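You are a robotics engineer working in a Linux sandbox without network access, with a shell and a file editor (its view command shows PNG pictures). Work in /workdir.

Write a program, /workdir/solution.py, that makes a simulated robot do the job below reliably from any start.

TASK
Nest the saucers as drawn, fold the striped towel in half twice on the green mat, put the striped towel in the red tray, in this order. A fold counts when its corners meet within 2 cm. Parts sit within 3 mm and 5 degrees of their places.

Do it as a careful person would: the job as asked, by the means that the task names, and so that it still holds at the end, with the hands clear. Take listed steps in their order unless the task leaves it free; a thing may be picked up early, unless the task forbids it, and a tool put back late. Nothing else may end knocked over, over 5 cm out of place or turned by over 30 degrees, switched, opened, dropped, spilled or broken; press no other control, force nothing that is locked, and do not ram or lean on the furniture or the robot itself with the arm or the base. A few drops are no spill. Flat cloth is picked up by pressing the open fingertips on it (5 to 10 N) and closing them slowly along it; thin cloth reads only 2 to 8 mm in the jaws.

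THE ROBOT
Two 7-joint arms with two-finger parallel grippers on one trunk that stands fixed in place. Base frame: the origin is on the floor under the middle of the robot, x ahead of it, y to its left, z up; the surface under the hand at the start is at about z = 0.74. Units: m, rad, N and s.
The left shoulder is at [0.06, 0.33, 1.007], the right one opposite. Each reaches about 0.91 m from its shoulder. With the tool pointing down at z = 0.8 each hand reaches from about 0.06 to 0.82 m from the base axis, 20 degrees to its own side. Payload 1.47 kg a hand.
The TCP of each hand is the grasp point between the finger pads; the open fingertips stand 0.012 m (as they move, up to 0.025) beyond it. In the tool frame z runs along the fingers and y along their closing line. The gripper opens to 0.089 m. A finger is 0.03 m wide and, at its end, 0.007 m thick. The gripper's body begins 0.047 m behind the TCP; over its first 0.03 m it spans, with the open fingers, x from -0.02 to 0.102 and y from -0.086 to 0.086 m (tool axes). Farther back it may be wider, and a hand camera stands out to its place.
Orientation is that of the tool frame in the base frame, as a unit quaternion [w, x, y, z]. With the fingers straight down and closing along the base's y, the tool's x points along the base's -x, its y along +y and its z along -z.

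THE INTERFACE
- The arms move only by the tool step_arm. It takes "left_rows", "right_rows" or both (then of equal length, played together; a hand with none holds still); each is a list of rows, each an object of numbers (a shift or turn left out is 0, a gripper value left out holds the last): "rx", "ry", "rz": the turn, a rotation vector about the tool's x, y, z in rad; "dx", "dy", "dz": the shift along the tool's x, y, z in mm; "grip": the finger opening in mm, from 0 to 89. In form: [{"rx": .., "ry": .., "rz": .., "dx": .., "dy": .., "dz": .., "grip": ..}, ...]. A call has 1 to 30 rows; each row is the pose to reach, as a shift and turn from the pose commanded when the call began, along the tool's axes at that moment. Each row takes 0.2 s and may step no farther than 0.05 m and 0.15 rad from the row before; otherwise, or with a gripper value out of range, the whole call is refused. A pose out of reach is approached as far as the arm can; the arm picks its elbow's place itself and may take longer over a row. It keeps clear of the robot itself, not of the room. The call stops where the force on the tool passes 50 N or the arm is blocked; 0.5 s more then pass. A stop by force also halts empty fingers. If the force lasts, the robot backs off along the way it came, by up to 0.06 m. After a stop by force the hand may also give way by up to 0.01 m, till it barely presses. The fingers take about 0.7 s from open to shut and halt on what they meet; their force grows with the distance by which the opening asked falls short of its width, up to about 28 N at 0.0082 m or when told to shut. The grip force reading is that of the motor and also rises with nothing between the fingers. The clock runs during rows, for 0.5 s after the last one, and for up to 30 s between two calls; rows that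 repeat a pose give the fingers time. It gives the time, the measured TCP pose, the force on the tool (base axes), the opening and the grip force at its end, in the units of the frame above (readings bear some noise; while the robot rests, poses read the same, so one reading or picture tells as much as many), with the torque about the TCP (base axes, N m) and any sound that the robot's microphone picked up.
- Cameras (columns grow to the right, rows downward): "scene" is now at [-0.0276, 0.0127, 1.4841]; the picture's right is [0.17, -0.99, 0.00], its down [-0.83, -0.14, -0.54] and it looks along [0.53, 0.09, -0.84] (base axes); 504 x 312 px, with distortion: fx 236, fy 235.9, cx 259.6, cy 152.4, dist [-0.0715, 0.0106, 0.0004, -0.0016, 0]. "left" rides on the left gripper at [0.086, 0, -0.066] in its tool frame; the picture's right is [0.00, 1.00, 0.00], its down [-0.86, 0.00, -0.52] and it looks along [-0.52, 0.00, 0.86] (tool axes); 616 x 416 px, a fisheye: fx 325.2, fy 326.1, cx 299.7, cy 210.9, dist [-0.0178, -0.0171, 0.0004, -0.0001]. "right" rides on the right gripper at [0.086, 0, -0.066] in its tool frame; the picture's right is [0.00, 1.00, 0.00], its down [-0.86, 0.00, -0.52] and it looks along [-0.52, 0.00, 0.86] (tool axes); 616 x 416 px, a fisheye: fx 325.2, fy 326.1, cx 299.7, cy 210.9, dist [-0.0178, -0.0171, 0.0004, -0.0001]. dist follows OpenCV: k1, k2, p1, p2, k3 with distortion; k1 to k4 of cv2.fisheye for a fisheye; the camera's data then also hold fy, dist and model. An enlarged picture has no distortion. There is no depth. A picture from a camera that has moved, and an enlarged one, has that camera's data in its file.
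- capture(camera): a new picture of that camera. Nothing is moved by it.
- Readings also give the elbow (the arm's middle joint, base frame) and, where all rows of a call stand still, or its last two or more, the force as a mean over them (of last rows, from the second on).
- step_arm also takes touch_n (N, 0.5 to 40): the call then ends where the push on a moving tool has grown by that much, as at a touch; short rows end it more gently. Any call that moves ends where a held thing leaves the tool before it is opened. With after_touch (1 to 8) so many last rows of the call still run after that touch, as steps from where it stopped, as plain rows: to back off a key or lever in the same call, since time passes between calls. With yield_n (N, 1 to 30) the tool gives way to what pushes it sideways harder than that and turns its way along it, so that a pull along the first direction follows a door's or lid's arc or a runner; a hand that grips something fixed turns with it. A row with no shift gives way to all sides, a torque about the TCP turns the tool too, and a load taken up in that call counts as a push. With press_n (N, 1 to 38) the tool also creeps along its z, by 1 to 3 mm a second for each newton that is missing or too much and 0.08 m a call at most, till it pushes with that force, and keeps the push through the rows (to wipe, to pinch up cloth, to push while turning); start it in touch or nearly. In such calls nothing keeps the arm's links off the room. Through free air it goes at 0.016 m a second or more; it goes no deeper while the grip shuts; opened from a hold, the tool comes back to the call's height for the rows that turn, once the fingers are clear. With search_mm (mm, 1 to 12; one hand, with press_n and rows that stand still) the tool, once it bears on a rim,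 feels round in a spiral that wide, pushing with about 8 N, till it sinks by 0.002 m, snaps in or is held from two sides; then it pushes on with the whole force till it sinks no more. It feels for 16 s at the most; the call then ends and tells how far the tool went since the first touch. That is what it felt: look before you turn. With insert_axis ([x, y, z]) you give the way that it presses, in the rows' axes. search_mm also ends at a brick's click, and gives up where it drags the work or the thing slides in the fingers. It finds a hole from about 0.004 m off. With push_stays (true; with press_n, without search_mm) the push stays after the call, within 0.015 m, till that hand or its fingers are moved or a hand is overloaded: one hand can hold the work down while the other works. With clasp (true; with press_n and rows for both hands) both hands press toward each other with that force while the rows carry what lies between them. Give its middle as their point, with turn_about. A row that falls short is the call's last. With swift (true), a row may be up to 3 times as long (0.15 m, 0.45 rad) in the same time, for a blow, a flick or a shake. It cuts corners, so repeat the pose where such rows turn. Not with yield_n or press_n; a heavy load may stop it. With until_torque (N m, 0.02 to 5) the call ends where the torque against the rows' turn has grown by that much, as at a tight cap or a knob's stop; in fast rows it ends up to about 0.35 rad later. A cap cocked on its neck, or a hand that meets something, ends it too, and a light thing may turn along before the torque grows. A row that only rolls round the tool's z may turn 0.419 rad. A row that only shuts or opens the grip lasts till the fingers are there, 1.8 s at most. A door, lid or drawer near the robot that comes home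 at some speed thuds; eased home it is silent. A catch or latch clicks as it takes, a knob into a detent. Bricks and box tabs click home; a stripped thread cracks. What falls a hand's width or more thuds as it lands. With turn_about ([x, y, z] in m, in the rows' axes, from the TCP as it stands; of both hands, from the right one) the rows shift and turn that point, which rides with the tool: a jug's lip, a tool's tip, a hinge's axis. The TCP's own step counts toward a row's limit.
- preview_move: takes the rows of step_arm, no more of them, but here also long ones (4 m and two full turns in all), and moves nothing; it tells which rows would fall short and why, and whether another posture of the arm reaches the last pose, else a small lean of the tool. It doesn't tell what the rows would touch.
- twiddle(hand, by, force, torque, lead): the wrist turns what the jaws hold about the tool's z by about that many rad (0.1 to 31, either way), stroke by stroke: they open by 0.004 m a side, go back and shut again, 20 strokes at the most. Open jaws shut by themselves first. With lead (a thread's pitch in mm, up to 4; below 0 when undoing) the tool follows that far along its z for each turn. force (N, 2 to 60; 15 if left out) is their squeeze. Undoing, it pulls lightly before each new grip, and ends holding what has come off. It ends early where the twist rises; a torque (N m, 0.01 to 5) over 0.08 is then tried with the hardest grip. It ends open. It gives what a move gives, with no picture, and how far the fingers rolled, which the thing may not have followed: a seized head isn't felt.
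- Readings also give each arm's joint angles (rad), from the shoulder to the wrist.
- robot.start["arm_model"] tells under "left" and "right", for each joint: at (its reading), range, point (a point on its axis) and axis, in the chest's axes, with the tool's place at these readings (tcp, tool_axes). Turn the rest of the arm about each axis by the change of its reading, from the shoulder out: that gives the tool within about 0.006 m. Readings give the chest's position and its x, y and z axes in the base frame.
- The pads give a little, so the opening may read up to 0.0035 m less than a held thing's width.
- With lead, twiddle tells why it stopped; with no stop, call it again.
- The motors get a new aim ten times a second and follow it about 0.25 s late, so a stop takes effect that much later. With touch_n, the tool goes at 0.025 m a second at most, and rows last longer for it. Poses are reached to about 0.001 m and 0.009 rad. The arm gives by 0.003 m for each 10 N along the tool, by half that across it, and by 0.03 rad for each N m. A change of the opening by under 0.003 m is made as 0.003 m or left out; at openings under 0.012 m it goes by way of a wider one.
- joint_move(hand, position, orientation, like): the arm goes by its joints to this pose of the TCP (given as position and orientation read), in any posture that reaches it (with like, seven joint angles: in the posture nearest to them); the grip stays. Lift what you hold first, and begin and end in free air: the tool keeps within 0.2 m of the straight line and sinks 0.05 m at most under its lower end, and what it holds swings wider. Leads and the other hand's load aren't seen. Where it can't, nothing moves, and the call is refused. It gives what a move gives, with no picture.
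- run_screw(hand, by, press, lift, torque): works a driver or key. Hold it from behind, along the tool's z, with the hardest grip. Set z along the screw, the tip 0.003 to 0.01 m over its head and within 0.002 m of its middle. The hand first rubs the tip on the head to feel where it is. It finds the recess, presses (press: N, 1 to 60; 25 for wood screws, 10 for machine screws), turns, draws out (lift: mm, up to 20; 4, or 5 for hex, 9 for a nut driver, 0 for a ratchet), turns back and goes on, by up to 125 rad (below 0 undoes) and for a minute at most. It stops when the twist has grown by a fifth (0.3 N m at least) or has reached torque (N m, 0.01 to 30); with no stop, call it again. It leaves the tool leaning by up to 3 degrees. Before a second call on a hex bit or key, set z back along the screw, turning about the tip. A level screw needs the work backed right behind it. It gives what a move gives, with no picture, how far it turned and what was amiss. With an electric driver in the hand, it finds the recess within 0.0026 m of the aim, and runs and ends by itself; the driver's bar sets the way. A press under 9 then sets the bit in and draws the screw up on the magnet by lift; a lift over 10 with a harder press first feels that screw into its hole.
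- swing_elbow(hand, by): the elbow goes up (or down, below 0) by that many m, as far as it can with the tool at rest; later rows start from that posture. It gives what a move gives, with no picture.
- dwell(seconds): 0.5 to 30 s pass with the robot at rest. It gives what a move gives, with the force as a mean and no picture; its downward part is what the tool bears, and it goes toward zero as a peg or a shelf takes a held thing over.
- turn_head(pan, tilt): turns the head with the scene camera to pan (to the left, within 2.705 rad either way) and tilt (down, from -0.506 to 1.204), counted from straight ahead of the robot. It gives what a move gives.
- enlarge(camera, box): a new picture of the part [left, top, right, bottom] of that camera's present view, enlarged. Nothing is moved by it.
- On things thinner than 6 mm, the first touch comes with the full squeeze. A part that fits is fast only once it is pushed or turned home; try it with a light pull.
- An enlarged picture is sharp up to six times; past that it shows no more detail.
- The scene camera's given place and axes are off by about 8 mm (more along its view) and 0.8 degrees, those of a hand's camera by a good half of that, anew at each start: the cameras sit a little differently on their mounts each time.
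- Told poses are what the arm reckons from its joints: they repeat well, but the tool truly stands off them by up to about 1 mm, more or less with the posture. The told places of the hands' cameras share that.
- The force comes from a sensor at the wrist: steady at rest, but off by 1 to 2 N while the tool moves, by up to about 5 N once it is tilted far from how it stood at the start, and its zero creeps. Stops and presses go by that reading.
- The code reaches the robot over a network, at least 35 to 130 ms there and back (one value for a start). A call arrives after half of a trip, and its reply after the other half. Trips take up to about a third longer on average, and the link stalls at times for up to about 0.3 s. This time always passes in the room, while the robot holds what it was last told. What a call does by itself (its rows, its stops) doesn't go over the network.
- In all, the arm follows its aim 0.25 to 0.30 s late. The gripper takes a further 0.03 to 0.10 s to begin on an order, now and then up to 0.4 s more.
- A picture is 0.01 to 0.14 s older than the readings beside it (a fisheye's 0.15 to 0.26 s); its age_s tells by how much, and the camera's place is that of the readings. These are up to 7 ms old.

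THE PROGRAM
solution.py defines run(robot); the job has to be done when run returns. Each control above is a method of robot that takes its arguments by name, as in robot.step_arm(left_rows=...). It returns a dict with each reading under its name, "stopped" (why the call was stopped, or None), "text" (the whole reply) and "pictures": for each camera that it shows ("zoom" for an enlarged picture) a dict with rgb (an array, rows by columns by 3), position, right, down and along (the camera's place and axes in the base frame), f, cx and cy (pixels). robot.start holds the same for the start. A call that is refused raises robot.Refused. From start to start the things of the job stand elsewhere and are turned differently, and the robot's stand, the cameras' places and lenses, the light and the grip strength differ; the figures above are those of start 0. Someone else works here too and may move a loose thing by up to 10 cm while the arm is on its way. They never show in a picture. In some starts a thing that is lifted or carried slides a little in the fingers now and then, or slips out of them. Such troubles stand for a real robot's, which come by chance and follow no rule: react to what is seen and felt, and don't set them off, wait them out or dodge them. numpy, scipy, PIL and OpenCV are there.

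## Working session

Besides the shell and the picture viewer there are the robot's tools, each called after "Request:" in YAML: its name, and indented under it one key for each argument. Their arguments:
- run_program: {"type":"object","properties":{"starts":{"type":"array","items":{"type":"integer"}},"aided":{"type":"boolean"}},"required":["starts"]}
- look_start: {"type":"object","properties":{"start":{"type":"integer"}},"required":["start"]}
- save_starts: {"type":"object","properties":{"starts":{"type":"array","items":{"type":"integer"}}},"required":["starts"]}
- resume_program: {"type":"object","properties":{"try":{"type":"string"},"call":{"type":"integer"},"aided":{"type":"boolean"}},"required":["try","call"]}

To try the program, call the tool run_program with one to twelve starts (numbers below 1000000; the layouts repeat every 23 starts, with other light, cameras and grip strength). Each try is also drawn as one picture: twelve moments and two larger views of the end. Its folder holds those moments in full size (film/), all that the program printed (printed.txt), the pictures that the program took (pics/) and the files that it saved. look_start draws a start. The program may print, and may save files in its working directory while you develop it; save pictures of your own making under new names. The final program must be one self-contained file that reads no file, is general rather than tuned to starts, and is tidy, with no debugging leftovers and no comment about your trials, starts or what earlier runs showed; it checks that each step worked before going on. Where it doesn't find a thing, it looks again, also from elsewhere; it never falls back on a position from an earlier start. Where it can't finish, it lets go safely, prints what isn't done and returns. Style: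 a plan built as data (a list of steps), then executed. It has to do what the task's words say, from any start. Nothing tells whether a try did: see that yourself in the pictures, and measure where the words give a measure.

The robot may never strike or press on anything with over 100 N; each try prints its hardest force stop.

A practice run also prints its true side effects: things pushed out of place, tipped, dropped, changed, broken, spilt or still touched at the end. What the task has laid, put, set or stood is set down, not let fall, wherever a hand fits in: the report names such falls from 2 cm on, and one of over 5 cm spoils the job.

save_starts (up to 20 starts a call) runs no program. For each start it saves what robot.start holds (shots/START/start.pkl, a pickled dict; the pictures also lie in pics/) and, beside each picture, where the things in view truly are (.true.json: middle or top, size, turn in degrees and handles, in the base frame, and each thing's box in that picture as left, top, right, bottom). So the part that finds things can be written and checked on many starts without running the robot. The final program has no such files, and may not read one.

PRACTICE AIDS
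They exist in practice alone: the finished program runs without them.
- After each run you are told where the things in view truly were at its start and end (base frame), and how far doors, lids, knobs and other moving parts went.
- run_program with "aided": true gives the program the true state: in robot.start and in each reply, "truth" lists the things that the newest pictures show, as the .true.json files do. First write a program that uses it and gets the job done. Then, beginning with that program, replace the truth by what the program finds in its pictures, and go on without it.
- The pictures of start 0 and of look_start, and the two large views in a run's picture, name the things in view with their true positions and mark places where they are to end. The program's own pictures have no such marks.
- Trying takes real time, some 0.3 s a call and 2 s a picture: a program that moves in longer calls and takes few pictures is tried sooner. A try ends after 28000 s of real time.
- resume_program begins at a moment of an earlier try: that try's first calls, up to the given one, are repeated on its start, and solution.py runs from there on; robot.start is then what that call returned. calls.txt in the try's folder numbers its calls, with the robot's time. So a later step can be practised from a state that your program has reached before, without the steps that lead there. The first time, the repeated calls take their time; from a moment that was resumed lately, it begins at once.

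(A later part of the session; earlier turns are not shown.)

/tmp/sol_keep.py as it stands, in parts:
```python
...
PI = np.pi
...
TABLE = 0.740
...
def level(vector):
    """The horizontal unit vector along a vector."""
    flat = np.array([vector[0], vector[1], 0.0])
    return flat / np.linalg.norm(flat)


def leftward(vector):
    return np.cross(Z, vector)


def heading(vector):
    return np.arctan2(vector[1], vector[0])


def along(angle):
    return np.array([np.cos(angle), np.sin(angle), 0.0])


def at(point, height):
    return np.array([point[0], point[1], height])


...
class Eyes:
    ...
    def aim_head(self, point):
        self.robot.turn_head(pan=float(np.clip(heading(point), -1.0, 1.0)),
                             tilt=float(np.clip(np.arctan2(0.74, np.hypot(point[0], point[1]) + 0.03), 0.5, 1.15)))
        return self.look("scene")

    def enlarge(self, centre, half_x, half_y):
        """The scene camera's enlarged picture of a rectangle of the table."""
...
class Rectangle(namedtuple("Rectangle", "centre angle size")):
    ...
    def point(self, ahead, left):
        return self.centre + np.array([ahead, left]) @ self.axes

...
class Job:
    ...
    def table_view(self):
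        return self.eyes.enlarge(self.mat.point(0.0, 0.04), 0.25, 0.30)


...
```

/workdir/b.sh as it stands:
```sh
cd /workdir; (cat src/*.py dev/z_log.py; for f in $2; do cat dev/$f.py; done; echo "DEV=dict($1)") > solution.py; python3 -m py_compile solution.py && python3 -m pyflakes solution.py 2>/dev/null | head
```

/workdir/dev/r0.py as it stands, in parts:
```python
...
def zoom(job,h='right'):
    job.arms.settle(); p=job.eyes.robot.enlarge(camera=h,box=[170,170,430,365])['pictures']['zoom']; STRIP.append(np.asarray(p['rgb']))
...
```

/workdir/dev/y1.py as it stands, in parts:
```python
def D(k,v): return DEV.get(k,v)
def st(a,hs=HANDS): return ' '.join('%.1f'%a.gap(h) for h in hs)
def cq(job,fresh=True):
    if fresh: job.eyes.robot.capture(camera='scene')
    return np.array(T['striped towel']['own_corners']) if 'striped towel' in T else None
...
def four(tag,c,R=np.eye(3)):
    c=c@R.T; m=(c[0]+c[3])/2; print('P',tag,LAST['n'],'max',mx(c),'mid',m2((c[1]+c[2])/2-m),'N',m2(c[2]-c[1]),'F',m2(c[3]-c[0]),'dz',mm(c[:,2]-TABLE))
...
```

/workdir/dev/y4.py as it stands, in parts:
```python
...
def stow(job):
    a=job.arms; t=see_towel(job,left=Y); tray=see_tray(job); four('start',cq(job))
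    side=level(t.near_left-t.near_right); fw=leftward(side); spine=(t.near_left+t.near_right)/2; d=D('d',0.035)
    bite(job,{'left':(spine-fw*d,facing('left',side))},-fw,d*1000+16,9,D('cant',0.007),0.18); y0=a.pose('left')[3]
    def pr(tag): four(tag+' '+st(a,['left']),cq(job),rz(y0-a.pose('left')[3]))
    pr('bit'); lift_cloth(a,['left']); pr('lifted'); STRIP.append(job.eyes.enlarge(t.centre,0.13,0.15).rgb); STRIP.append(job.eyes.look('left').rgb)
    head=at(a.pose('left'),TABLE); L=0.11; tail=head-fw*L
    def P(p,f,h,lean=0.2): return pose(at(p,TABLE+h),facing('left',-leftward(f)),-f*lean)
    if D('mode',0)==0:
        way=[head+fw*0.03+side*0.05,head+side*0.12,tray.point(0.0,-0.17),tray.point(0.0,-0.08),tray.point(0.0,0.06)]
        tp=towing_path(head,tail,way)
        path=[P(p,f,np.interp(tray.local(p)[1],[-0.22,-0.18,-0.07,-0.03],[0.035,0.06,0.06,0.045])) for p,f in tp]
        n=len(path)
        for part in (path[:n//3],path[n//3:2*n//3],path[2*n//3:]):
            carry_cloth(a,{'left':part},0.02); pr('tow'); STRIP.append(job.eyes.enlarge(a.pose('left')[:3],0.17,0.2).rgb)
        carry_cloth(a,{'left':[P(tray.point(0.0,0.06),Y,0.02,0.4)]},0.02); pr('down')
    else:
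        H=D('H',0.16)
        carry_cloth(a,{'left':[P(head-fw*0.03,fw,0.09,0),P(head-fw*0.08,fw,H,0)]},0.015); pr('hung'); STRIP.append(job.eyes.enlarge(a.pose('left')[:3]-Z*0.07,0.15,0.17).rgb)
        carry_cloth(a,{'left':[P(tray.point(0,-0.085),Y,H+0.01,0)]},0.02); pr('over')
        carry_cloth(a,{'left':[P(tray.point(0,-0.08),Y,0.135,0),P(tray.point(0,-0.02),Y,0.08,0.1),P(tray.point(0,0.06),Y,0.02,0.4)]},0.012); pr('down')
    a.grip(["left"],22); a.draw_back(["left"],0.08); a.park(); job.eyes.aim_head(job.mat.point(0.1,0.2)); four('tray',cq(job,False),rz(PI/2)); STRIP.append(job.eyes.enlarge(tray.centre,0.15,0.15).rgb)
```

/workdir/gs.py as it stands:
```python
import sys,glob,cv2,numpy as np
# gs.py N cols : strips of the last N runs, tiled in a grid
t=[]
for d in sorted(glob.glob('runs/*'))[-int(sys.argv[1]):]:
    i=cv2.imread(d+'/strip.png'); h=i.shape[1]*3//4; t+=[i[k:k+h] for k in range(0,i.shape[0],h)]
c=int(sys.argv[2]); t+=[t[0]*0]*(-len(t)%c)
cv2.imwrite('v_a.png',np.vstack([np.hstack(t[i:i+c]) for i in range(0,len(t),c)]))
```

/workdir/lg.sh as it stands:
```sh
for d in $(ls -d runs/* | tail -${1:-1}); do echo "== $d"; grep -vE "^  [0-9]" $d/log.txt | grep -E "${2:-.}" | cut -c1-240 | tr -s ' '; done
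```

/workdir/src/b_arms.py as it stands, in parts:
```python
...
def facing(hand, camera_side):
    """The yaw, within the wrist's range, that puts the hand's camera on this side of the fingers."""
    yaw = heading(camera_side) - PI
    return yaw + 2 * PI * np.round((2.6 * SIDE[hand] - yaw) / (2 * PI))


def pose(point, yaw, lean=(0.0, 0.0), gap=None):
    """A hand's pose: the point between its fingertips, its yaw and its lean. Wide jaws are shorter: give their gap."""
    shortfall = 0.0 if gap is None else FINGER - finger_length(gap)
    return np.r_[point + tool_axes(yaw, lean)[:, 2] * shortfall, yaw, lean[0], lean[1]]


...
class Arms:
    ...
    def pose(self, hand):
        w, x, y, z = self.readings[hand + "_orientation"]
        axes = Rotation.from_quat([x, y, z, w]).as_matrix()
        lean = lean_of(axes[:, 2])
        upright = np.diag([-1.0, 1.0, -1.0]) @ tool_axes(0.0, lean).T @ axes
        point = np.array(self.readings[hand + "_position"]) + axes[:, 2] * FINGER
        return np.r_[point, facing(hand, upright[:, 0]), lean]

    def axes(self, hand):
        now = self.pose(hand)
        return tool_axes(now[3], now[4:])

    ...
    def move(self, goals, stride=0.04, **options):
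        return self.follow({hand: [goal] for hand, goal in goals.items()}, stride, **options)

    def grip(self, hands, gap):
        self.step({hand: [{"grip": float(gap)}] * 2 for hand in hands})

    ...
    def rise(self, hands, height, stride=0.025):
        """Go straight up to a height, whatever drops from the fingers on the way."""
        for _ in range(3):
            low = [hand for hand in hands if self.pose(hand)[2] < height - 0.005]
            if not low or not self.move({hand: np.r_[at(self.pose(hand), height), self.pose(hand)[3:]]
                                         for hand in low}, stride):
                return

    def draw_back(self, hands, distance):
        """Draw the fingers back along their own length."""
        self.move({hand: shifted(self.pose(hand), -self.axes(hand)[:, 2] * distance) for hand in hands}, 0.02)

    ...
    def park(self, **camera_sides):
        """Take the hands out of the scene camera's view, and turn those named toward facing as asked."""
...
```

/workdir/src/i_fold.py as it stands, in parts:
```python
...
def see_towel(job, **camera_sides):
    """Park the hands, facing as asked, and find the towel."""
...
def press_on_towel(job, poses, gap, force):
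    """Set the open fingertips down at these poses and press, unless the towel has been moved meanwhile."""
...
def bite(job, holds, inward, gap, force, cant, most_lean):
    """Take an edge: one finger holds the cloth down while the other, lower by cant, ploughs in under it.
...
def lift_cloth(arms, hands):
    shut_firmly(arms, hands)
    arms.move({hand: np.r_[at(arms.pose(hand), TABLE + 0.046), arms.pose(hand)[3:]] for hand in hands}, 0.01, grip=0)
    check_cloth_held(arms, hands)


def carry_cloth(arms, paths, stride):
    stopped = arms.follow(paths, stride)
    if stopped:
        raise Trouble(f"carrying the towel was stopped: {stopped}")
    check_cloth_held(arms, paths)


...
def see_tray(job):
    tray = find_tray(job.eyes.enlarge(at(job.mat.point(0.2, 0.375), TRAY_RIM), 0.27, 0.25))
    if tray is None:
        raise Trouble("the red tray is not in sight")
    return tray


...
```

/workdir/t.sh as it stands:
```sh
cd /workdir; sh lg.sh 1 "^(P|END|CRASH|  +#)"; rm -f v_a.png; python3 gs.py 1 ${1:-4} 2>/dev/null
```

Request:
resume_program:
  try: "164_start11"
  call: 106
  aided: true

```text
start 11: the program ran to its end; ended at 240 s after 37 calls; force stops 0; side effects: none; picture: runs/168_start11/film.png
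truly, at the start (base frame, m): blue mixing saucer middle [0.276, -0.332, 0.755], turned -94.0 degrees; green mixing saucer middle [0.455, -0.153, 0.755], turned -150.0 degrees; yellow mixing saucer middle [0.358, -0.188, 0.755], turned -47.0 degrees; orange mixing saucer middle [0.546, -0.342, 0.755], turned 48.0 degrees; red mixing saucer middle [0.369, -0.303, 0.755], turned -90.0 degrees; saucer lid middle [0.252, -0.2, 0.76], turned 147.0 degrees; striped towel middle [0.317, 0.437, 0.736], its own corners [[0.423, 0.619, 0.666], [0.179, 0.617, 0.678], [0.212, 0.206, 0.742], [0.505, 0.268, 0.744]], 92% lying open; green mat top [0.425, 0.1, 0.74], turned -90.0 degrees; linen tray top [0.625, 0.475, 0.744], turned -90.0 degrees; saucer stand middle [0.555, -0.207, 0.753], turned -90.0 degrees; saucer board middle [0.425, -0.255, 0.743], turned -90.0 degrees; red tray middle [0.625, 0.475, 0.752], turned -90.0 degrees
truly, at the end (base frame, m): blue mixing saucer middle [0.276, -0.332, 0.755], turned -94.0 degrees; green mixing saucer middle [0.455, -0.153, 0.755], turned -150.0 degrees; yellow mixing saucer middle [0.358, -0.188, 0.755], turned -47.0 degrees; orange mixing saucer middle [0.546, -0.342, 0.755], turned 48.0 degrees; red mixing saucer middle [0.369, -0.303, 0.755], turned -90.0 degrees; saucer lid middle [0.252, -0.2, 0.76], turned 147.0 degrees; striped towel middle [0.625, 0.495, 0.749], its own corners [[0.528, 0.408, 0.745], [0.523, 0.445, 0.75], [0.522, 0.43, 0.748], [0.524, 0.417, 0.749]], 27% lying open; green mat top [0.425, 0.1, 0.74], turned -90.0 degrees; linen tray top [0.625, 0.475, 0.744], turned -90.0 degrees; red tray middle [0.625, 0.475, 0.752], turned -90.0 degrees; saucer board middle [0.425, -0.255, 0.743], turned -90.0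 degrees; saucer stand middle [0.555, -0.207, 0.753], turned -90.0 degrees
```

```bash
cd /workdir; sh t.sh 5
```

```text
== runs/168_start11
P start 6 max 15 mid [-1,1] N [15,0] F [-4,-4] dz [1,6,3,3]
P bit 8.3 13 max 22 mid [-10,3] N [18,0] F [-4,-4] dz [1,6,4,3]
P lifted 6.5 16 max 30 mid [-19,0] N [18,-1] F [-5,-4] dz [1,6,4,3]
P tow 3.6 20 max 30 mid [-18,1] N [17,-1] F [-6,-4] dz [1,6,4,3]
P tow 3.6 23 max 31 mid [-19,-1] N [16,0] F [-6,-3] dz [1,7,5,3]
P tow 3.6 26 max 39 mid [-26,-3] N [16,-2] F [-9,-3] dz [5,10,8,9]
P down 3.6 29 max 38 mid [-25,-3] N [15,-1] F [-9,-4] dz [5,10,8,9]
P tray 36 max 38 mid [-25,-3] N [15,-1] F [-9,-4] dz [5,10,8,9]
```

```bash
cd /workdir; python3 - <<'E'
s=open('dev/y4.py').read()
s=s.replace("""0.02,0.4)]},0.02); pr('down')
    else""","""D('hd',0.02),D('ld',0.4))]},0.02); pr('down')
        for b in D('back',()): carry_cloth(a,{'left':[P(tray.point(0.0,0.06-b),Y,D('hd',0.02),D('ld',0.4))]},0.01); pr('back'); STRIP.append(job.eyes.enlarge(tray.centre,0.15,0.15).rgb)
    else""").replace("; STRIP.append(job.eyes.enlarge(a.pose('left')[:3],0.17,0.2).rgb)","")
open('dev/y4.py','w').write(s)
E
sh b.sh "$(cat dev/m11.txt),a=2,d=0.03,hd=0.014,ld=0.6,back=(0.012,0.024,0.04)" "r0 y1 y4"
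```

```text
(no output)
```

Request:
resume_program:
  try: "164_start11"
  call: 106
  aided: true

```text
start 11: the program ran to its end; ended at 241 s after 43 calls; force stops 0; side effects: none; picture: runs/169_start11/film.png
truly, at the start (base frame, m): blue mixing saucer middle [0.276, -0.332, 0.755], turned -94.0 degrees; green mixing saucer middle [0.455, -0.153, 0.755], turned -150.0 degrees; yellow mixing saucer middle [0.358, -0.188, 0.755], turned -47.0 degrees; orange mixing saucer middle [0.546, -0.342, 0.755], turned 48.0 degrees; red mixing saucer middle [0.369, -0.303, 0.755], turned -90.0 degrees; saucer lid middle [0.252, -0.2, 0.76], turned 147.0 degrees; striped towel middle [0.317, 0.437, 0.736], its own corners [[0.423, 0.619, 0.666], [0.179, 0.617, 0.678], [0.212, 0.206, 0.742], [0.505, 0.268, 0.744]], 92% lying open; green mat top [0.425, 0.1, 0.74], turned -90.0 degrees; linen tray top [0.625, 0.475, 0.744], turned -90.0 degrees; saucer stand middle [0.555, -0.207, 0.753], turned -90.0 degrees; saucer board middle [0.425, -0.255, 0.743], turned -90.0 degrees; red tray middle [0.625, 0.475, 0.752], turned -90.0 degrees
truly, at the end (base frame, m): blue mixing saucer middle [0.276, -0.332, 0.755], turned -94.0 degrees; green mixing saucer middle [0.455, -0.153, 0.755], turned -150.0 degrees; yellow mixing saucer middle [0.358, -0.188, 0.755], turned -47.0 degrees; orange mixing saucer middle [0.546, -0.342, 0.755], turned 48.0 degrees; red mixing saucer middle [0.369, -0.303, 0.755], turned -90.0 degrees; saucer lid middle [0.252, -0.2, 0.76], turned 147.0 degrees; striped towel middle [0.623, 0.448, 0.749], its own corners [[0.522, 0.375, 0.745], [0.521, 0.394, 0.75], [0.523, 0.376, 0.748], [0.517, 0.379, 0.747]],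 26% lying open; green mat top [0.425, 0.1, 0.74], turned -90.0 degrees; linen tray top [0.625, 0.475, 0.744], turned -90.0 degrees; red tray middle [0.625, 0.475, 0.752], turned -90.0 degrees; saucer board middle [0.425, -0.255, 0.743], turned -90.0 degrees; saucer stand middle [0.555, -0.207, 0.753], turned -90.0 degrees
```

```bash
cd /workdir; sh t.sh 4
```

```text
== runs/169_start11
P start 6 max 15 mid [-1,1] N [15,0] F [-4,-4] dz [1,6,3,3]
P bit 4.3 13 max 18 mid [-2,2] N [18,-1] F [-4,-3] dz [1,6,3,3]
P lifted 4.0 16 max 20 mid [-7,4] N [18,0] F [-6,-4] dz [1,6,4,3]
P tow 4.0 20 max 20 mid [-7,4] N [17,-1] F [-7,-3] dz [1,6,4,3]
P tow 4.0 22 max 20 mid [-8,4] N [18,0] F [-6,-3] dz [1,6,4,3]
P tow 4.0 24 max 26 mid [-11,4] N [17,1] F [-11,-2] dz [5,10,8,7]
P down 3.6 26 max 26 mid [-11,4] N [18,0] F [-10,-3] dz [5,10,8,7]
P back 3.6 28 max 25 mid [-11,3] N [17,2] F [-10,-4] dz [5,10,8,7]
P back 3.6 31 max 25 mid [-11,3] N [17,2] F [-10,-4] dz [5,10,8,7]
P back 3.6 34 max 19 mid [-8,2] N [17,1] F [-3,-5] dz [5,10,8,7]
P tray 42 max 20 mid [-8,3] N [18,2] F [-4,-5] dz [5,10,8,7]
```

```bash
cd /workdir; sh b.sh "$(cat dev/m11.txt),a=2,d=0.03,hd=0.014,ld=0.6,back=(0.04,0.048,0.056,0.064,0.04)" "r0 y1 y4"
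```

```text
(no output)
```

Request:
resume_program:
  try: "164_start11"
  call: 106
  aided: true

```text
start 11: the program ran to its end; ended at 252 s after 51 calls; force stops 0; side effects: none; picture: runs/170_start11/film.png
truly, at the start (base frame, m): blue mixing saucer middle [0.276, -0.332, 0.755], turned -94.0 degrees; green mixing saucer middle [0.455, -0.153, 0.755], turned -150.0 degrees; yellow mixing saucer middle [0.358, -0.188, 0.755], turned -47.0 degrees; orange mixing saucer middle [0.546, -0.342, 0.755], turned 48.0 degrees; red mixing saucer middle [0.369, -0.303, 0.755], turned -90.0 degrees; saucer lid middle [0.252, -0.2, 0.76], turned 147.0 degrees; striped towel middle [0.317, 0.437, 0.736], its own corners [[0.423, 0.619, 0.666], [0.179, 0.617, 0.678], [0.212, 0.206, 0.742], [0.505, 0.268, 0.744]], 92% lying open; green mat top [0.425, 0.1, 0.74], turned -90.0 degrees; linen tray top [0.625, 0.475, 0.744], turned -90.0 degrees; saucer stand middle [0.555, -0.207, 0.753], turned -90.0 degrees; saucer board middle [0.425, -0.255, 0.743], turned -90.0 degrees; red tray middle [0.625, 0.475, 0.752], turned -90.0 degrees
truly, at the end (base frame, m): blue mixing saucer middle [0.276, -0.332, 0.755], turned -94.0 degrees; green mixing saucer middle [0.455, -0.153, 0.755], turned -150.0 degrees; yellow mixing saucer middle [0.358, -0.188, 0.755], turned -47.0 degrees; orange mixing saucer middle [0.546, -0.342, 0.755], turned 48.0 degrees; red mixing saucer middle [0.369, -0.303, 0.755], turned -90.0 degrees; saucer lid middle [0.252, -0.2, 0.76], turned 147.0 degrees; striped towel middle [0.624, 0.444, 0.749], its own corners [[0.523, 0.374, 0.745], [0.525, 0.388, 0.756], [0.524, 0.373, 0.748], [0.519, 0.374, 0.746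]], 26% lying open; green mat top [0.425, 0.1, 0.74], turned -90.0 degrees; linen tray top [0.625, 0.474, 0.744], turned -90.0 degrees; red tray middle [0.625, 0.474, 0.752], turned -90.0 degrees; saucer board middle [0.425, -0.255, 0.743], turned -90.0 degrees; saucer stand middle [0.555, -0.207, 0.753], turned -90.0 degrees
```

```bash
cd /workdir; sh t.sh 3 | tail -8; python3 - <<'E'
import cv2,glob,numpy as np
f=sorted(glob.glob('/workdir/runs/170_start11/pics/*zoom.png'))
cv2.imwrite('/workdir/v_a.png',np.hstack([cv2.resize(cv2.imread(x),(420,380),interpolation=cv2.INTER_AREA) for x in (f[-6],f[-3],f[-1])]))
E
```

```text
P tow 4.0 26 max 27 mid [-12,5] N [18,-2] F [-11,-2] dz [5,10,8,7]
P down 3.6 28 max 27 mid [-12,4] N [18,-2] F [-10,-3] dz [5,10,8,7]
P back 3.6 30 max 20 mid [-8,3] N [18,-1] F [-4,-4] dz [5,10,8,7]
P back 3.6 33 max 15 mid [-6,3] N [14,-1] F [-2,-4] dz [5,10,8,7]
P back 3.6 36 max 19 mid [-1,3] N [4,-2] F [1,-4] dz [6,25,10,8]
P back 3.6 39 max 25 mid [2,3] N [-1,-1] F [1,-4] dz [6,31,9,7]
P back 3.6 42 max 17 mid [-5,4] N [13,-2] F [0,-4] dz [5,16,8,6]
P tray 50 max 18 mid [-7,4] N [15,-1] F [0,-4] dz [5,16,8,6]
```

View /workdir/v_a.png

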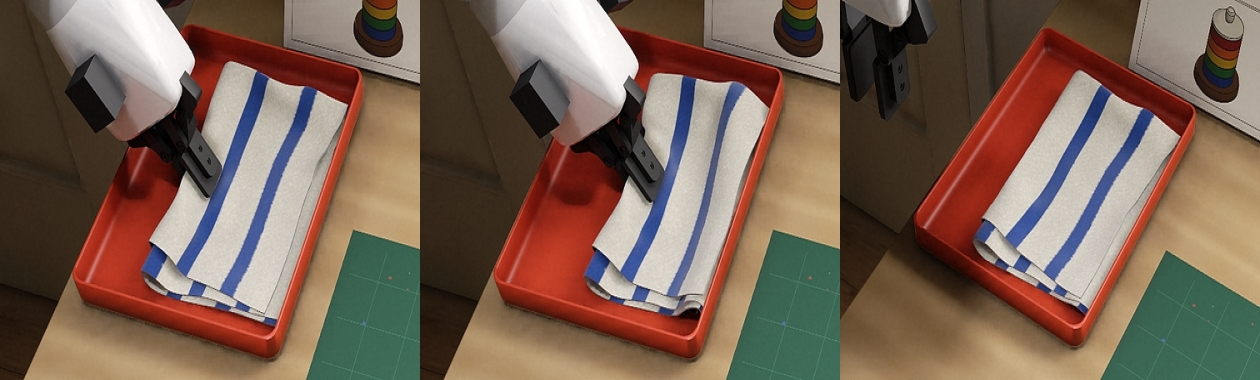

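```bash
cd /workdir; cat > dev/y4.py <<'E'
def rz(a): return Rotation.from_euler('z',a).as_matrix()
def stow(job):
    a=job.arms; t=see_towel(job,left=Y); tray=see_tray(job); four('start',cq(job))
    side=level(t.near_left-t.near_right); fw=leftward(side); spine=(t.near_left+t.near_right)/2; d=D('d',0.03)
    bite(job,{'left':(spine-fw*d,facing('left',side))},-fw,d*1000+16,9,D('cant',0.007),0.18); y0=a.pose('left')[3]
    def pr(tag,pic=0):
        four(tag+' '+st(a,['left']),cq(job),rz(y0-a.pose('left')[3]))
        if pic: STRIP.append(job.eyes.enlarge(a.pose('left')[:3],0.17,0.2).rgb)
    lift_cloth(a,['left']); pr('lifted')
    head=at(a.pose('left'),TABLE); L=0.11; tail=head-fw*L; go=tray.axes[1]; H=D('H',0.06)
    def P(p,f,h,lean=0.2): return pose(at(p,TABLE+h),facing('left',-leftward(f)),-f*lean)
    angs=np.linspace(heading(fw)%(2*PI),heading(go),6)[1:]; h0=D('h0',0.03)
    carry_cloth(a,{'left':[P(tail+along(q)*L,along(q),h0) for q in angs]},0.02); pr('turned',1)
    carry_cloth(a,{'left':[P(tray.point(0,-0.16),go,h0)]},0.02); pr('waiting',1)
    carry_cloth(a,{'left':[P(tray.point(0,-0.15),go,H),P(tray.point(0,-0.06),go,H)]},0.02); pr('over',1)
    carry_cloth(a,{'left':[P(tray.point(0,-0.02),go,0.045),P(tray.point(0,0.06),go,0.04),P(tray.point(0,0.06),go,0.014,0.6)]},0.02); pr('in',1)
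    for b in (0.052,0.042): carry_cloth(a,{'left':[P(tray.point(0.0,0.06-b),go,0.014,0.6)]},0.01); pr('back')
    a.grip(["left"],22); a.draw_back(["left"],0.08); a.park(); job.eyes.aim_head(job.mat.point(0.1,0.2)); four('tray',cq(job,False),rz(PI/2)); STRIP.append(job.eyes.enlarge(tray.centre,0.15,0.15).rgb)
E
sh b.sh "$(cat dev/m22.txt),a=2" "r0 y1 y4"
```

```text
(no output)
```

Request:
resume_program:
  try: "164_start22"
  call: 107
  aided: true

```text
start 22: the program ran to its end; ended at 236 s after 39 calls; force stops 0; side effects: none; picture: runs/171_start22/film.png
truly, at the start (base frame, m): blue mixing saucer middle [0.48, -0.493, 0.755], turned -1.0 degrees; green mixing saucer middle [0.558, -0.385, 0.755], turned 136.0 degrees; yellow mixing saucer middle [0.469, -0.407, 0.755], turned -90.0 degrees; orange mixing saucer middle [0.39, -0.564, 0.753], turned -102.0 degrees; red mixing saucer middle [0.633, -0.521, 0.755], turned 94.0 degrees; saucer lid middle [0.359, -0.346, 0.759], turned -180.0 degrees; striped towel middle [0.411, 0.223, 0.737], its own corners [[0.562, 0.422, 0.707], [0.266, 0.429, 0.714], [0.278, 0.016, 0.717], [0.564, 0.02, 0.744]], 95% lying open; green mat top [0.525, -0.1, 0.74], turned -90.0 degrees; linen tray top [0.725, 0.275, 0.744], turned -90.0 degrees; saucer board middle [0.525, -0.455, 0.743], turned -90.0 degrees; saucer stand middle [0.655, -0.407, 0.753], turned -90.0 degrees
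truly, at the end (base frame, m): blue mixing saucer middle [0.48, -0.493, 0.755], turned -1.0 degrees; green mixing saucer middle [0.558, -0.385, 0.755], turned 136.0 degrees; yellow mixing saucer middle [0.469, -0.407, 0.755], turned -90.0 degrees; orange mixing saucer middle [0.39, -0.564, 0.753], turned -102.0 degrees; red mixing saucer middle [0.633, -0.521, 0.755], turned 94.0 degrees; saucer lid middle [0.359, -0.346, 0.759], turned -180.0 degrees; striped towel middle [0.712, 0.25, 0.75], its own corners [[0.603, 0.191, 0.745], [0.614, 0.195, 0.75], [0.606, 0.178, 0.745], [0.598, 0.195, 0.748]], 27% lying open; green mat top [0.525, -0.1, 0.74], turned -90.0 degrees; linen tray top [0.725, 0.275, 0.744], turned -90.0 degrees; saucer board middle [0.525, -0.455, 0.743], turned -90.0 degrees; saucer stand middle [0.655, -0.407, 0.753], turned -90.0 degrees
```

```bash
cd /workdir; sh t.sh 3
```

```text
== runs/171_start22
P start 6 max 20 mid [3,-3] N [19,1] F [-5,-7] dz [1,6,1,2]
P lifted 9.5 15 max 21 mid [3,-2] N [20,-2] F [-6,-6] dz [1,6,1,2]
P turned 8.7 17 max 22 mid [4,2] N [21,-4] F [-5,-7] dz [1,6,1,2]
P waiting 8.7 20 max 20 mid [8,7] N [16,-10] F [-4,-4] dz [1,9,1,2]
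P over 8.7 23 max 20 mid [8,6] N [16,-11] F [-3,-4] dz [1,6,1,2]
P in 8.7 26 max 20 mid [8,9] N [17,-10] F [-5,-5] dz [5,10,5,8]
P back 8.7 29 max 20 mid [7,10] N [17,-8] F [-4,-5] dz [5,10,5,8]
P back 8.7 31 max 19 mid [6,10] N [17,-8] F [-4,-5] dz [5,10,5,8]
P tray 38 max 19 mid [7,9] N [17,-8] F [-4,-5] dz [5,10,5,8]
```

View /workdir/v_a.png

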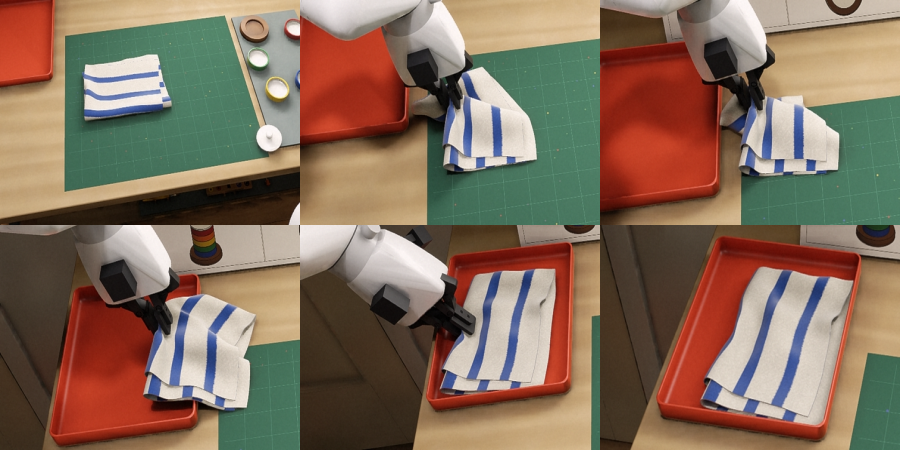

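```bash
cd /workdir; cat > dev/y4.py <<'E'
def rz(a): return Rotation.from_euler('z',a).as_matrix()
def stow(job):
    a=job.arms; t=see_towel(job,left=Y); tray=see_tray(job); four('start',cq(job)); go=tray.axes[1]
    side=level(t.near_left-t.near_right); mid=t.centre
    press_on_towel(job,{'left':pose(mid+Z*0.006,facing('left',side))},D('G',89),D('F',5)); z=a.pose('left')[2]; y0=a.pose('left')[3]
    def pr(tag,pic=0):
        four(tag+' '+st(a,['left']),cq(job),rz(y0-a.pose('left')[3]))
        if pic: STRIP.append(job.eyes.enlarge(a.pose('left')[:3],0.17,0.2).rgb)
    yaw=facing('left',tray.axes[0]); W=tray.point(0.0,-0.205); W[0]=min(W[0],D('xm',0.74))
    a.move({'left':pose(at(mid,z),yaw)},0.02,press_n=D('F',5)); pr('turned',1)
    a.move({'left':pose(at(W,a.pose('left')[2]),yaw)},0.02,press_n=D('F',5)); pr('slid',1)
    a.rise(['left'],TABLE+0.05); a.park(left=X); job.towel_view=job.table_view(); pr('free'); STRIP.append(job.towel_view.rgb)
    d=D('d',0.03); spine=at(W,TABLE)+go*0.075
    bite(job,{'left':(spine-go*d,yaw)},-go,d*1000+16,9,D('cant',0.007),0.18); lift_cloth(a,['left']); pr('lifted',1); H=D('H',0.06)
    def P(p,f,h,lean=0.2): return pose(at(p,TABLE+h),facing('left',-leftward(f)),-f*lean)
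    carry_cloth(a,{'left':[P(spine-go*0.03,go,H),P(tray.point(0,-0.06),go,H)]},0.02); pr('over',1)
    carry_cloth(a,{'left':[P(tray.point(0,-0.02),go,0.045),P(tray.point(0,0.06),go,0.04),P(tray.point(0,0.06),go,0.014,0.6)]},0.02); pr('in',1)
    for b in (0.052,0.042): carry_cloth(a,{'left':[P(tray.point(0.0,0.06-b),go,0.014,0.6)]},0.01); pr('back')
    a.grip(["left"],22); a.draw_back(["left"],0.08); a.park(); job.eyes.aim_head(job.mat.point(0.1,0.2)); four('tray',cq(job,False),rz(PI/2)); STRIP.append(job.eyes.enlarge(tray.centre,0.15,0.15).rgb)
E
sh b.sh "$(cat dev/m22.txt),a=2" "r0 y1 y4"
```

```text
(no output)
```

Request:
resume_program:
  try: "164_start22"
  call: 107
  aided: true

```text
start 22: the program ran to its end; ended at 223 s after 27 calls; force stops 0; side effects: linen tray is still touched; picture: runs/172_start22/film.png
truly, at the start (base frame, m): blue mixing saucer middle [0.48, -0.493, 0.755], turned -1.0 degrees; green mixing saucer middle [0.558, -0.385, 0.755], turned 136.0 degrees; yellow mixing saucer middle [0.469, -0.407, 0.755], turned -90.0 degrees; orange mixing saucer middle [0.39, -0.564, 0.753], turned -102.0 degrees; red mixing saucer middle [0.633, -0.521, 0.755], turned 94.0 degrees; saucer lid middle [0.359, -0.346, 0.759], turned -180.0 degrees; striped towel middle [0.411, 0.223, 0.737], its own corners [[0.562, 0.422, 0.707], [0.266, 0.429, 0.714], [0.278, 0.016, 0.717], [0.564, 0.02, 0.744]], 95% lying open; green mat top [0.525, -0.1, 0.74], turned -90.0 degrees; linen tray top [0.725, 0.275, 0.744], turned -90.0 degrees; saucer board middle [0.525, -0.455, 0.743], turned -90.0 degrees; saucer stand middle [0.655, -0.407, 0.753], turned -90.0 degrees
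truly, at the end (base frame, m): blue mixing saucer middle [0.48, -0.493, 0.755], turned -1.0 degrees; green mixing saucer middle [0.558, -0.385, 0.755], turned 136.0 degrees; yellow mixing saucer middle [0.469, -0.407, 0.755], turned -90.0 degrees; orange mixing saucer middle [0.39, -0.564, 0.753], turned -102.0 degrees; red mixing saucer middle [0.633, -0.521, 0.755], turned 94.0 degrees; saucer lid middle [0.359, -0.346, 0.759], turned -180.0 degrees; striped towel middle [0.714, 0.07, 0.745], its own corners [[0.62, -0.005, 0.741], [0.614, 0.006, 0.746], [0.615, -0.015, 0.741], [0.613, 0.0, 0.742]], 28% lying open; green mat top [0.525, -0.1, 0.74], turned -90.0 degrees; linen tray top [0.728, 0.274, 0.744], turned -90.0 degrees; red tray middle [0.728, 0.274, 0.752], turned -90.0 degrees; saucer leaflet middle [0.977, 0.056, 0.873], turned -89.0 degrees; saucer board middle [0.525, -0.455, 0.743], turned -90.0 degrees; saucer stand middle [0.655, -0.407, 0.753], turned -90.0 degrees
```

```bash
cd /workdir; sh t.sh 4
```

```text
== runs/172_start22
P start 6 max 20 mid [3,-3] N [19,1] F [-5,-7] dz [1,6,1,2]
P turned 89.3 13 max 21 mid [3,-3] N [20,3] F [-5,-7] dz [1,6,1,2]
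P slid 89.3 16 max 22 mid [2,-3] N [21,1] F [-5,-7] dz [1,6,1,2]
P free 88.9 23 max 22 mid [2,-2] N [21,1] F [-5,-7] dz [1,6,1,2]
P the left hand does not get to [0.7 0.1 0.7]
```

View /workdir/v_a.png

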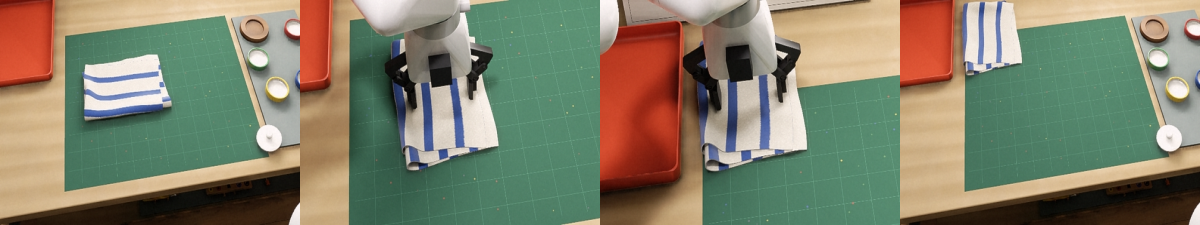

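```bash
cd /workdir; sed -n 75,150p src/d_mat.py; grep -l -i "moved by\|someone\|pushed" runs/*/printed.txt 2>/dev/null | head; grep -h "has been moved" runs/*/log.txt | sort | uniq -c
```

```text
    """Where the mat meets the bare table: the number of the side, and the ray in the camera's axes."""
    offsets = np.arange(-search - 0.006, search + 0.006, 0.0005)
    found = []
    for number, (normal, distance, half) in enumerate(mat.sides()):
        bases = mat.centre + normal * distance + np.arange(0.012 - half, half - 0.01, 0.008)[:, None] * leftward(normal)
        lines = bases[:, None] + offsets[:, None] * normal
        rgb = np.mean([view.colours(lines + leftward(normal) * shift) for shift in (-0.002, 0.0, 0.002)], axis=0)
        over_red, over_blue = tints(rgb)
        green, wood = is_mat(rgb), (over_red < 0.0) & (over_red > -0.45) & (over_blue > 0.07)
        for line, red, inside, outside in zip(lines, rgb[..., 0], green, wood):
            ends = np.flatnonzero(inside[:-20] & inside[3:-17] & outside[17:-3] & outside[20:])
            if len(ends) == 0:
                continue
            first = ends[len(ends) // 2] if ends[-1] - ends[0] < 20 else ends[0]
            profile = red[first:first + 21]
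            dark, light = profile[:4].mean(), profile[-4:].mean()
            if light > 1.6 * dark:
                edge = line[first] + normal * 0.0005 * (np.sum(np.clip((light - profile) / (light - dark), 0, 1)) - 0.5)
                found.append((number, *unit((edge - view.position) @ view.axes)))
    return np.array(found).reshape(-1, 4)


def calibrate(views, mat):
    """Find the mat and the errors of the cameras' mounts together, so that all views agree on the mat's edges."""
    cameras = sorted({view.camera for view in views})
    spreads = np.concatenate([np.repeat([0.008, 0.014] if camera == "scene" else [0.004, 0.008], 3)
                              for camera in cameras])

    def unpack(values):
        mounts = dict(zip(cameras, values[5:].reshape(-1, 6)))
        for view in views:
            view.remount(mounts[view.camera])
        return Rectangle(at(values, TABLE), values[2], values[3:5]), mounts

    def misses(values):
        sides = unpack(values)[0].sides()
        normals, distances = np.array([side[0] for side in sides]), np.array([side[1] for side in sides])
        parts = []
        for view, found in zip(views, edges):
            rays, numbers = found[:, 1:] @ view.axes.T, found[:, 0].astype(int)
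            points = view.position + rays * ((TABLE - view.position[2]) / rays[:, 2:])
            parts.append(((points - at(values, TABLE)) * normals[numbers]).sum(1) - distances[numbers])
        return np.concatenate(parts)

    def residuals(values, tolerance):
        miss = misses(values) / tolerance
        return np.r_[0.5 * np.sign(miss) * np.sqrt(np.log1p(miss ** 2)),
                     values[5:] / spreads, (values[3:5] - MAT_SIZE) / 0.001]

    values = np.r_[mat.centre[:2], mat.angle, MAT_SIZE, np.zeros(len(spreads))]
    for search, tolerances in ((0.045, (0.02, 0.005)), (0.012, (0.002,)), (0.004, (0.0007,))):
        edges = [mat_edges(view, unpack(values)[0], search) for view in views]
        for tolerance in tolerances:
            values = least_squares(residuals, values, args=(tolerance,), x_scale=0.005, max_nfev=25).x
    miss = np.abs(misses(values))
    if min(len(found) for found in edges) < 15 or np.median(miss) > 0.0015:
        raise Trouble("the cameras do not agree on the mat")
    return unpack(values)


def find_tray(view):
    """The tray's rim; None if it is not wholly in view."""
    points = grid(np.array([0.65, 0.3, TRAY_RIM]), 0.45, 0.5, 0.003)
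    patch = largest_patch(tidy(is_red(cv2.blur(view.colours(points), (3, 3))), 3))
    if patch.sum() < 1000:
        return None
    seen = bounding_rectangle(points[patch])
    return seen if np.abs(np.sort(seen.size) - TRAY_SIZE).max() < 0.035 else None
```

```bash
cd /workdir; cat src/e_round.py | sed -n 1,150p
```

```text
# ---------------------------------------------------------------------------------------------- round things

# A round thing is placed by the centre of its rim. Its shape gives its radius, the radius of the rim's edge that
# is fitted, the rim's height over its foot, and the height of the seat that takes the next thing's foot.
Shape = namedtuple("Shape", "radius edge rim seat")
Sighting = namedtuple("Sighting", "centre axis support")

SAUCER = Shape(0.029, 0.02555, 0.018, 0.0135)
LID = Shape(0.0285, 0.0285, 0.013, 0.0)
STAND = Shape(0.042, 0.0402, 0.014, 0.009)
HUES = {"red": 0, "orange": 25, "yellow": 50, "green": 132, "blue": 224}


def shape_of(name):
    return {"lid": LID, "stand": STAND}.get(name, SAUCER)


def hue_and_saturation(rgb):
    hsv = cv2.cvtColor(np.ascontiguousarray(rgb, np.float32) / 255, cv2.COLOR_RGB2HSV)
    return hsv[..., 0], hsv[..., 1] * hsv[..., 2] / (hsv[..., 2] + 0.05)


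def true_colours(view, points):
    """The colours at these points, freed of the cast that the picture's whitest pixels have."""
    pixels = view.rgb[::3, ::3].reshape(-1, 3)
    pale = pixels.min(1) - np.ptp(pixels, axis=1)
    white = pixels[pale >= np.percentile(pale, 99)].mean(0)
    return view.colours(points) / np.clip(white / white.mean(), 0.87, 1.13)


def hue_gap(hue, other):
    return np.abs((hue - other + 180) % 360 - 180)


def spokes(axis, count=72):
    first = unit(np.cross(axis, Y))
    angles = np.arange(count) * 2 * PI / count
    return np.cos(angles)[:, None] * first + np.sin(angles)[:, None] * np.cross(axis, first)


def ring_mean(image, inner, outer, cell):
    reach = np.arange(-int(outer / cell) - 1, int(outer / cell) + 2) * cell
    distance = np.hypot(reach[:, None], reach[None])
    kernel = ((distance >= inner) & (distance <= outer)).astype(np.float32)
    return cv2.filter2D(image.astype(np.float32), -1, kernel / kernel.sum(), borderType=cv2.BORDER_CONSTANT)


def candidates(view, name, centre, half, count=4):
    """The likeliest places of a round thing within a square at the height of centre, the best first."""
    cell = 0.0015
    points = grid(centre, half, half, cell)
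    rgb = true_colours(view, points)
    hue, saturation = hue_and_saturation(rgb)
    if name == "lid":
        pale = rgb.min(-1) / 255 * (saturation < 0.17)
        score = ring_mean(pale, 0.0, 0.026, cell) - ring_mean(pale, 0.031, 0.040, cell)
        score -= 2 * ring_mean(saturation > 0.3, 0.0, 0.026, cell)
        score -= 0.7 * ring_mean((saturation > 0.5) & ~is_mat(rgb), 0.024, 0.031, cell)
    elif name == "stand":
        brown = (hue_gap(hue, 22) < 25) & (saturation > 0.2)
        score = ring_mean(brown, 0.0, 0.040, cell) - ring_mean(brown, 0.046, 0.056, cell)
    else:
        tinted = np.clip(saturation - 0.14, 0, 0.3) / 0.3 * np.exp(-(hue_gap(hue, HUES[name]) / 15) ** 2)
        score = ring_mean(tinted, 0.025, 0.030, cell) - 1.5 * ring_mean(saturation > 0.25, 0.0, 0.021, cell)
    places = []
    while len(places) < count and score.max() > 0.08:
        places.append(points[np.unravel_index(np.argmax(score), score.shape)])
        score[np.linalg.norm(points - places[-1], axis=-1) < 0.03] = 0.0
    return places


def rim_edges(view, shape, centre, axis, search):
    """Rays to the edges that are seen near a rim."""
    offsets = np.arange(-search - 0.001, search + 0.0011, 0.0002)
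    lines = centre + spokes(axis)[:, None] * (shape.edge + offsets[:, None])
    rgb = cv2.GaussianBlur(view.colours(lines), (9, 1), 1.5)
    if shape is SAUCER:
        rising = hue_and_saturation(rgb)[1] * 200
    elif shape is LID:
        rising = -rgb.min(-1)
    else:
        rising = rgb[..., 1] * 0.6 - rgb[..., 0] * 1.4
    strength = rising[:, 6:] - rising[:, :-6]
    best = np.argmax(strength * np.exp(-0.5 * (offsets[3:-3] / search) ** 2), axis=1)
    found = []
    for line, profile, i in zip(lines, strength, best):
        if 0 < i < len(profile) - 1 and profile[i] > 10:
            near = slice(max(i - 4, 0), i + 5)
            weights = np.maximum(profile[near] - 0.7 * profile[i], 0)
            found.append(unit(weights @ line[3:-3][near] / weights.sum() - view.position))
    return np.array(found)


def fit_round(view, shape, centre, axis=Z, height_spread=0.003, tilt_spread=0.2):
    """Fit a rim to the picture, from a guess that is good to some millimetres."""
    def unpack(values):
        return values[:3], unit(np.r_[values[3:], 1.0])

    def misses(values):
        middle, normal = unpack(values)
        offset = view.position - middle
        return np.linalg.norm(offset - rays * (offset @ normal / (rays @ normal))[:, None], axis=1) - shape.edge

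    def residuals(values, tolerance):
        miss = misses(values) / tolerance
        return np.r_[0.6 * np.sign(miss) * np.sqrt(np.log1p(miss ** 2)),
                     (values[2] - guess[2]) / height_spread, (values[3:] - guess[3:]) / tilt_spread]

    values = guess = np.r_[centre, axis[:2] / axis[2]]
    for search in (0.006, 0.004, 0.002, 0.001):
        rays = rim_edges(view, shape, *unpack(values), search)
        if len(rays) < 15:
            return Sighting(centre, axis, 0.0)
        values = least_squares(residuals, values, args=(search / 3.5,), x_scale=[0.001] * 3 + [0.03] * 2,
                               max_nfev=15).x
    return Sighting(*unpack(values), float(np.sum(np.abs(misses(values)) < 0.0006)) / len(spokes(Z)))


def looks_like(view, name, sighting):
    """Whether a fitted rim is well seen and holds the colours of the named thing."""
    def colours(radii):
        return hue_and_saturation(true_colours(view, sighting.centre + spokes(sighting.axis)[:, None] * np.c_[radii]))

    if sighting.support < 0.45:
        return False
    if name == "stand":
        hue, saturation = colours([0.032, 0.035, 0.038])
        return np.mean((hue_gap(hue, 22) < 25) & (saturation > 0.12)) > 0.5
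    if np.median(colours([0.008, 0.014, 0.020])[1]) > 0.25:
        return False
    hue, saturation = colours([0.026, 0.0265] if name == "lid" else [0.026, 0.027, 0.028])
    if name == "lid":
        return np.mean(saturation > 0.3) < 0.2
    return np.mean((saturation > 0.3) & (hue_gap(hue, HUES[name]) < (22 if name in ("green", "blue") else 12))) > 0.35


def find_round(view, name, centre, half, **spreads):
    """The named thing within a square about centre, at about that height; None if it is not seen there."""
    for place in candidates(view, name, centre, half):
        sighting = fit_round(view, shape_of(name), place, **spreads)
        if looks_like(view, name, sighting):
            return sighting
    return None
```

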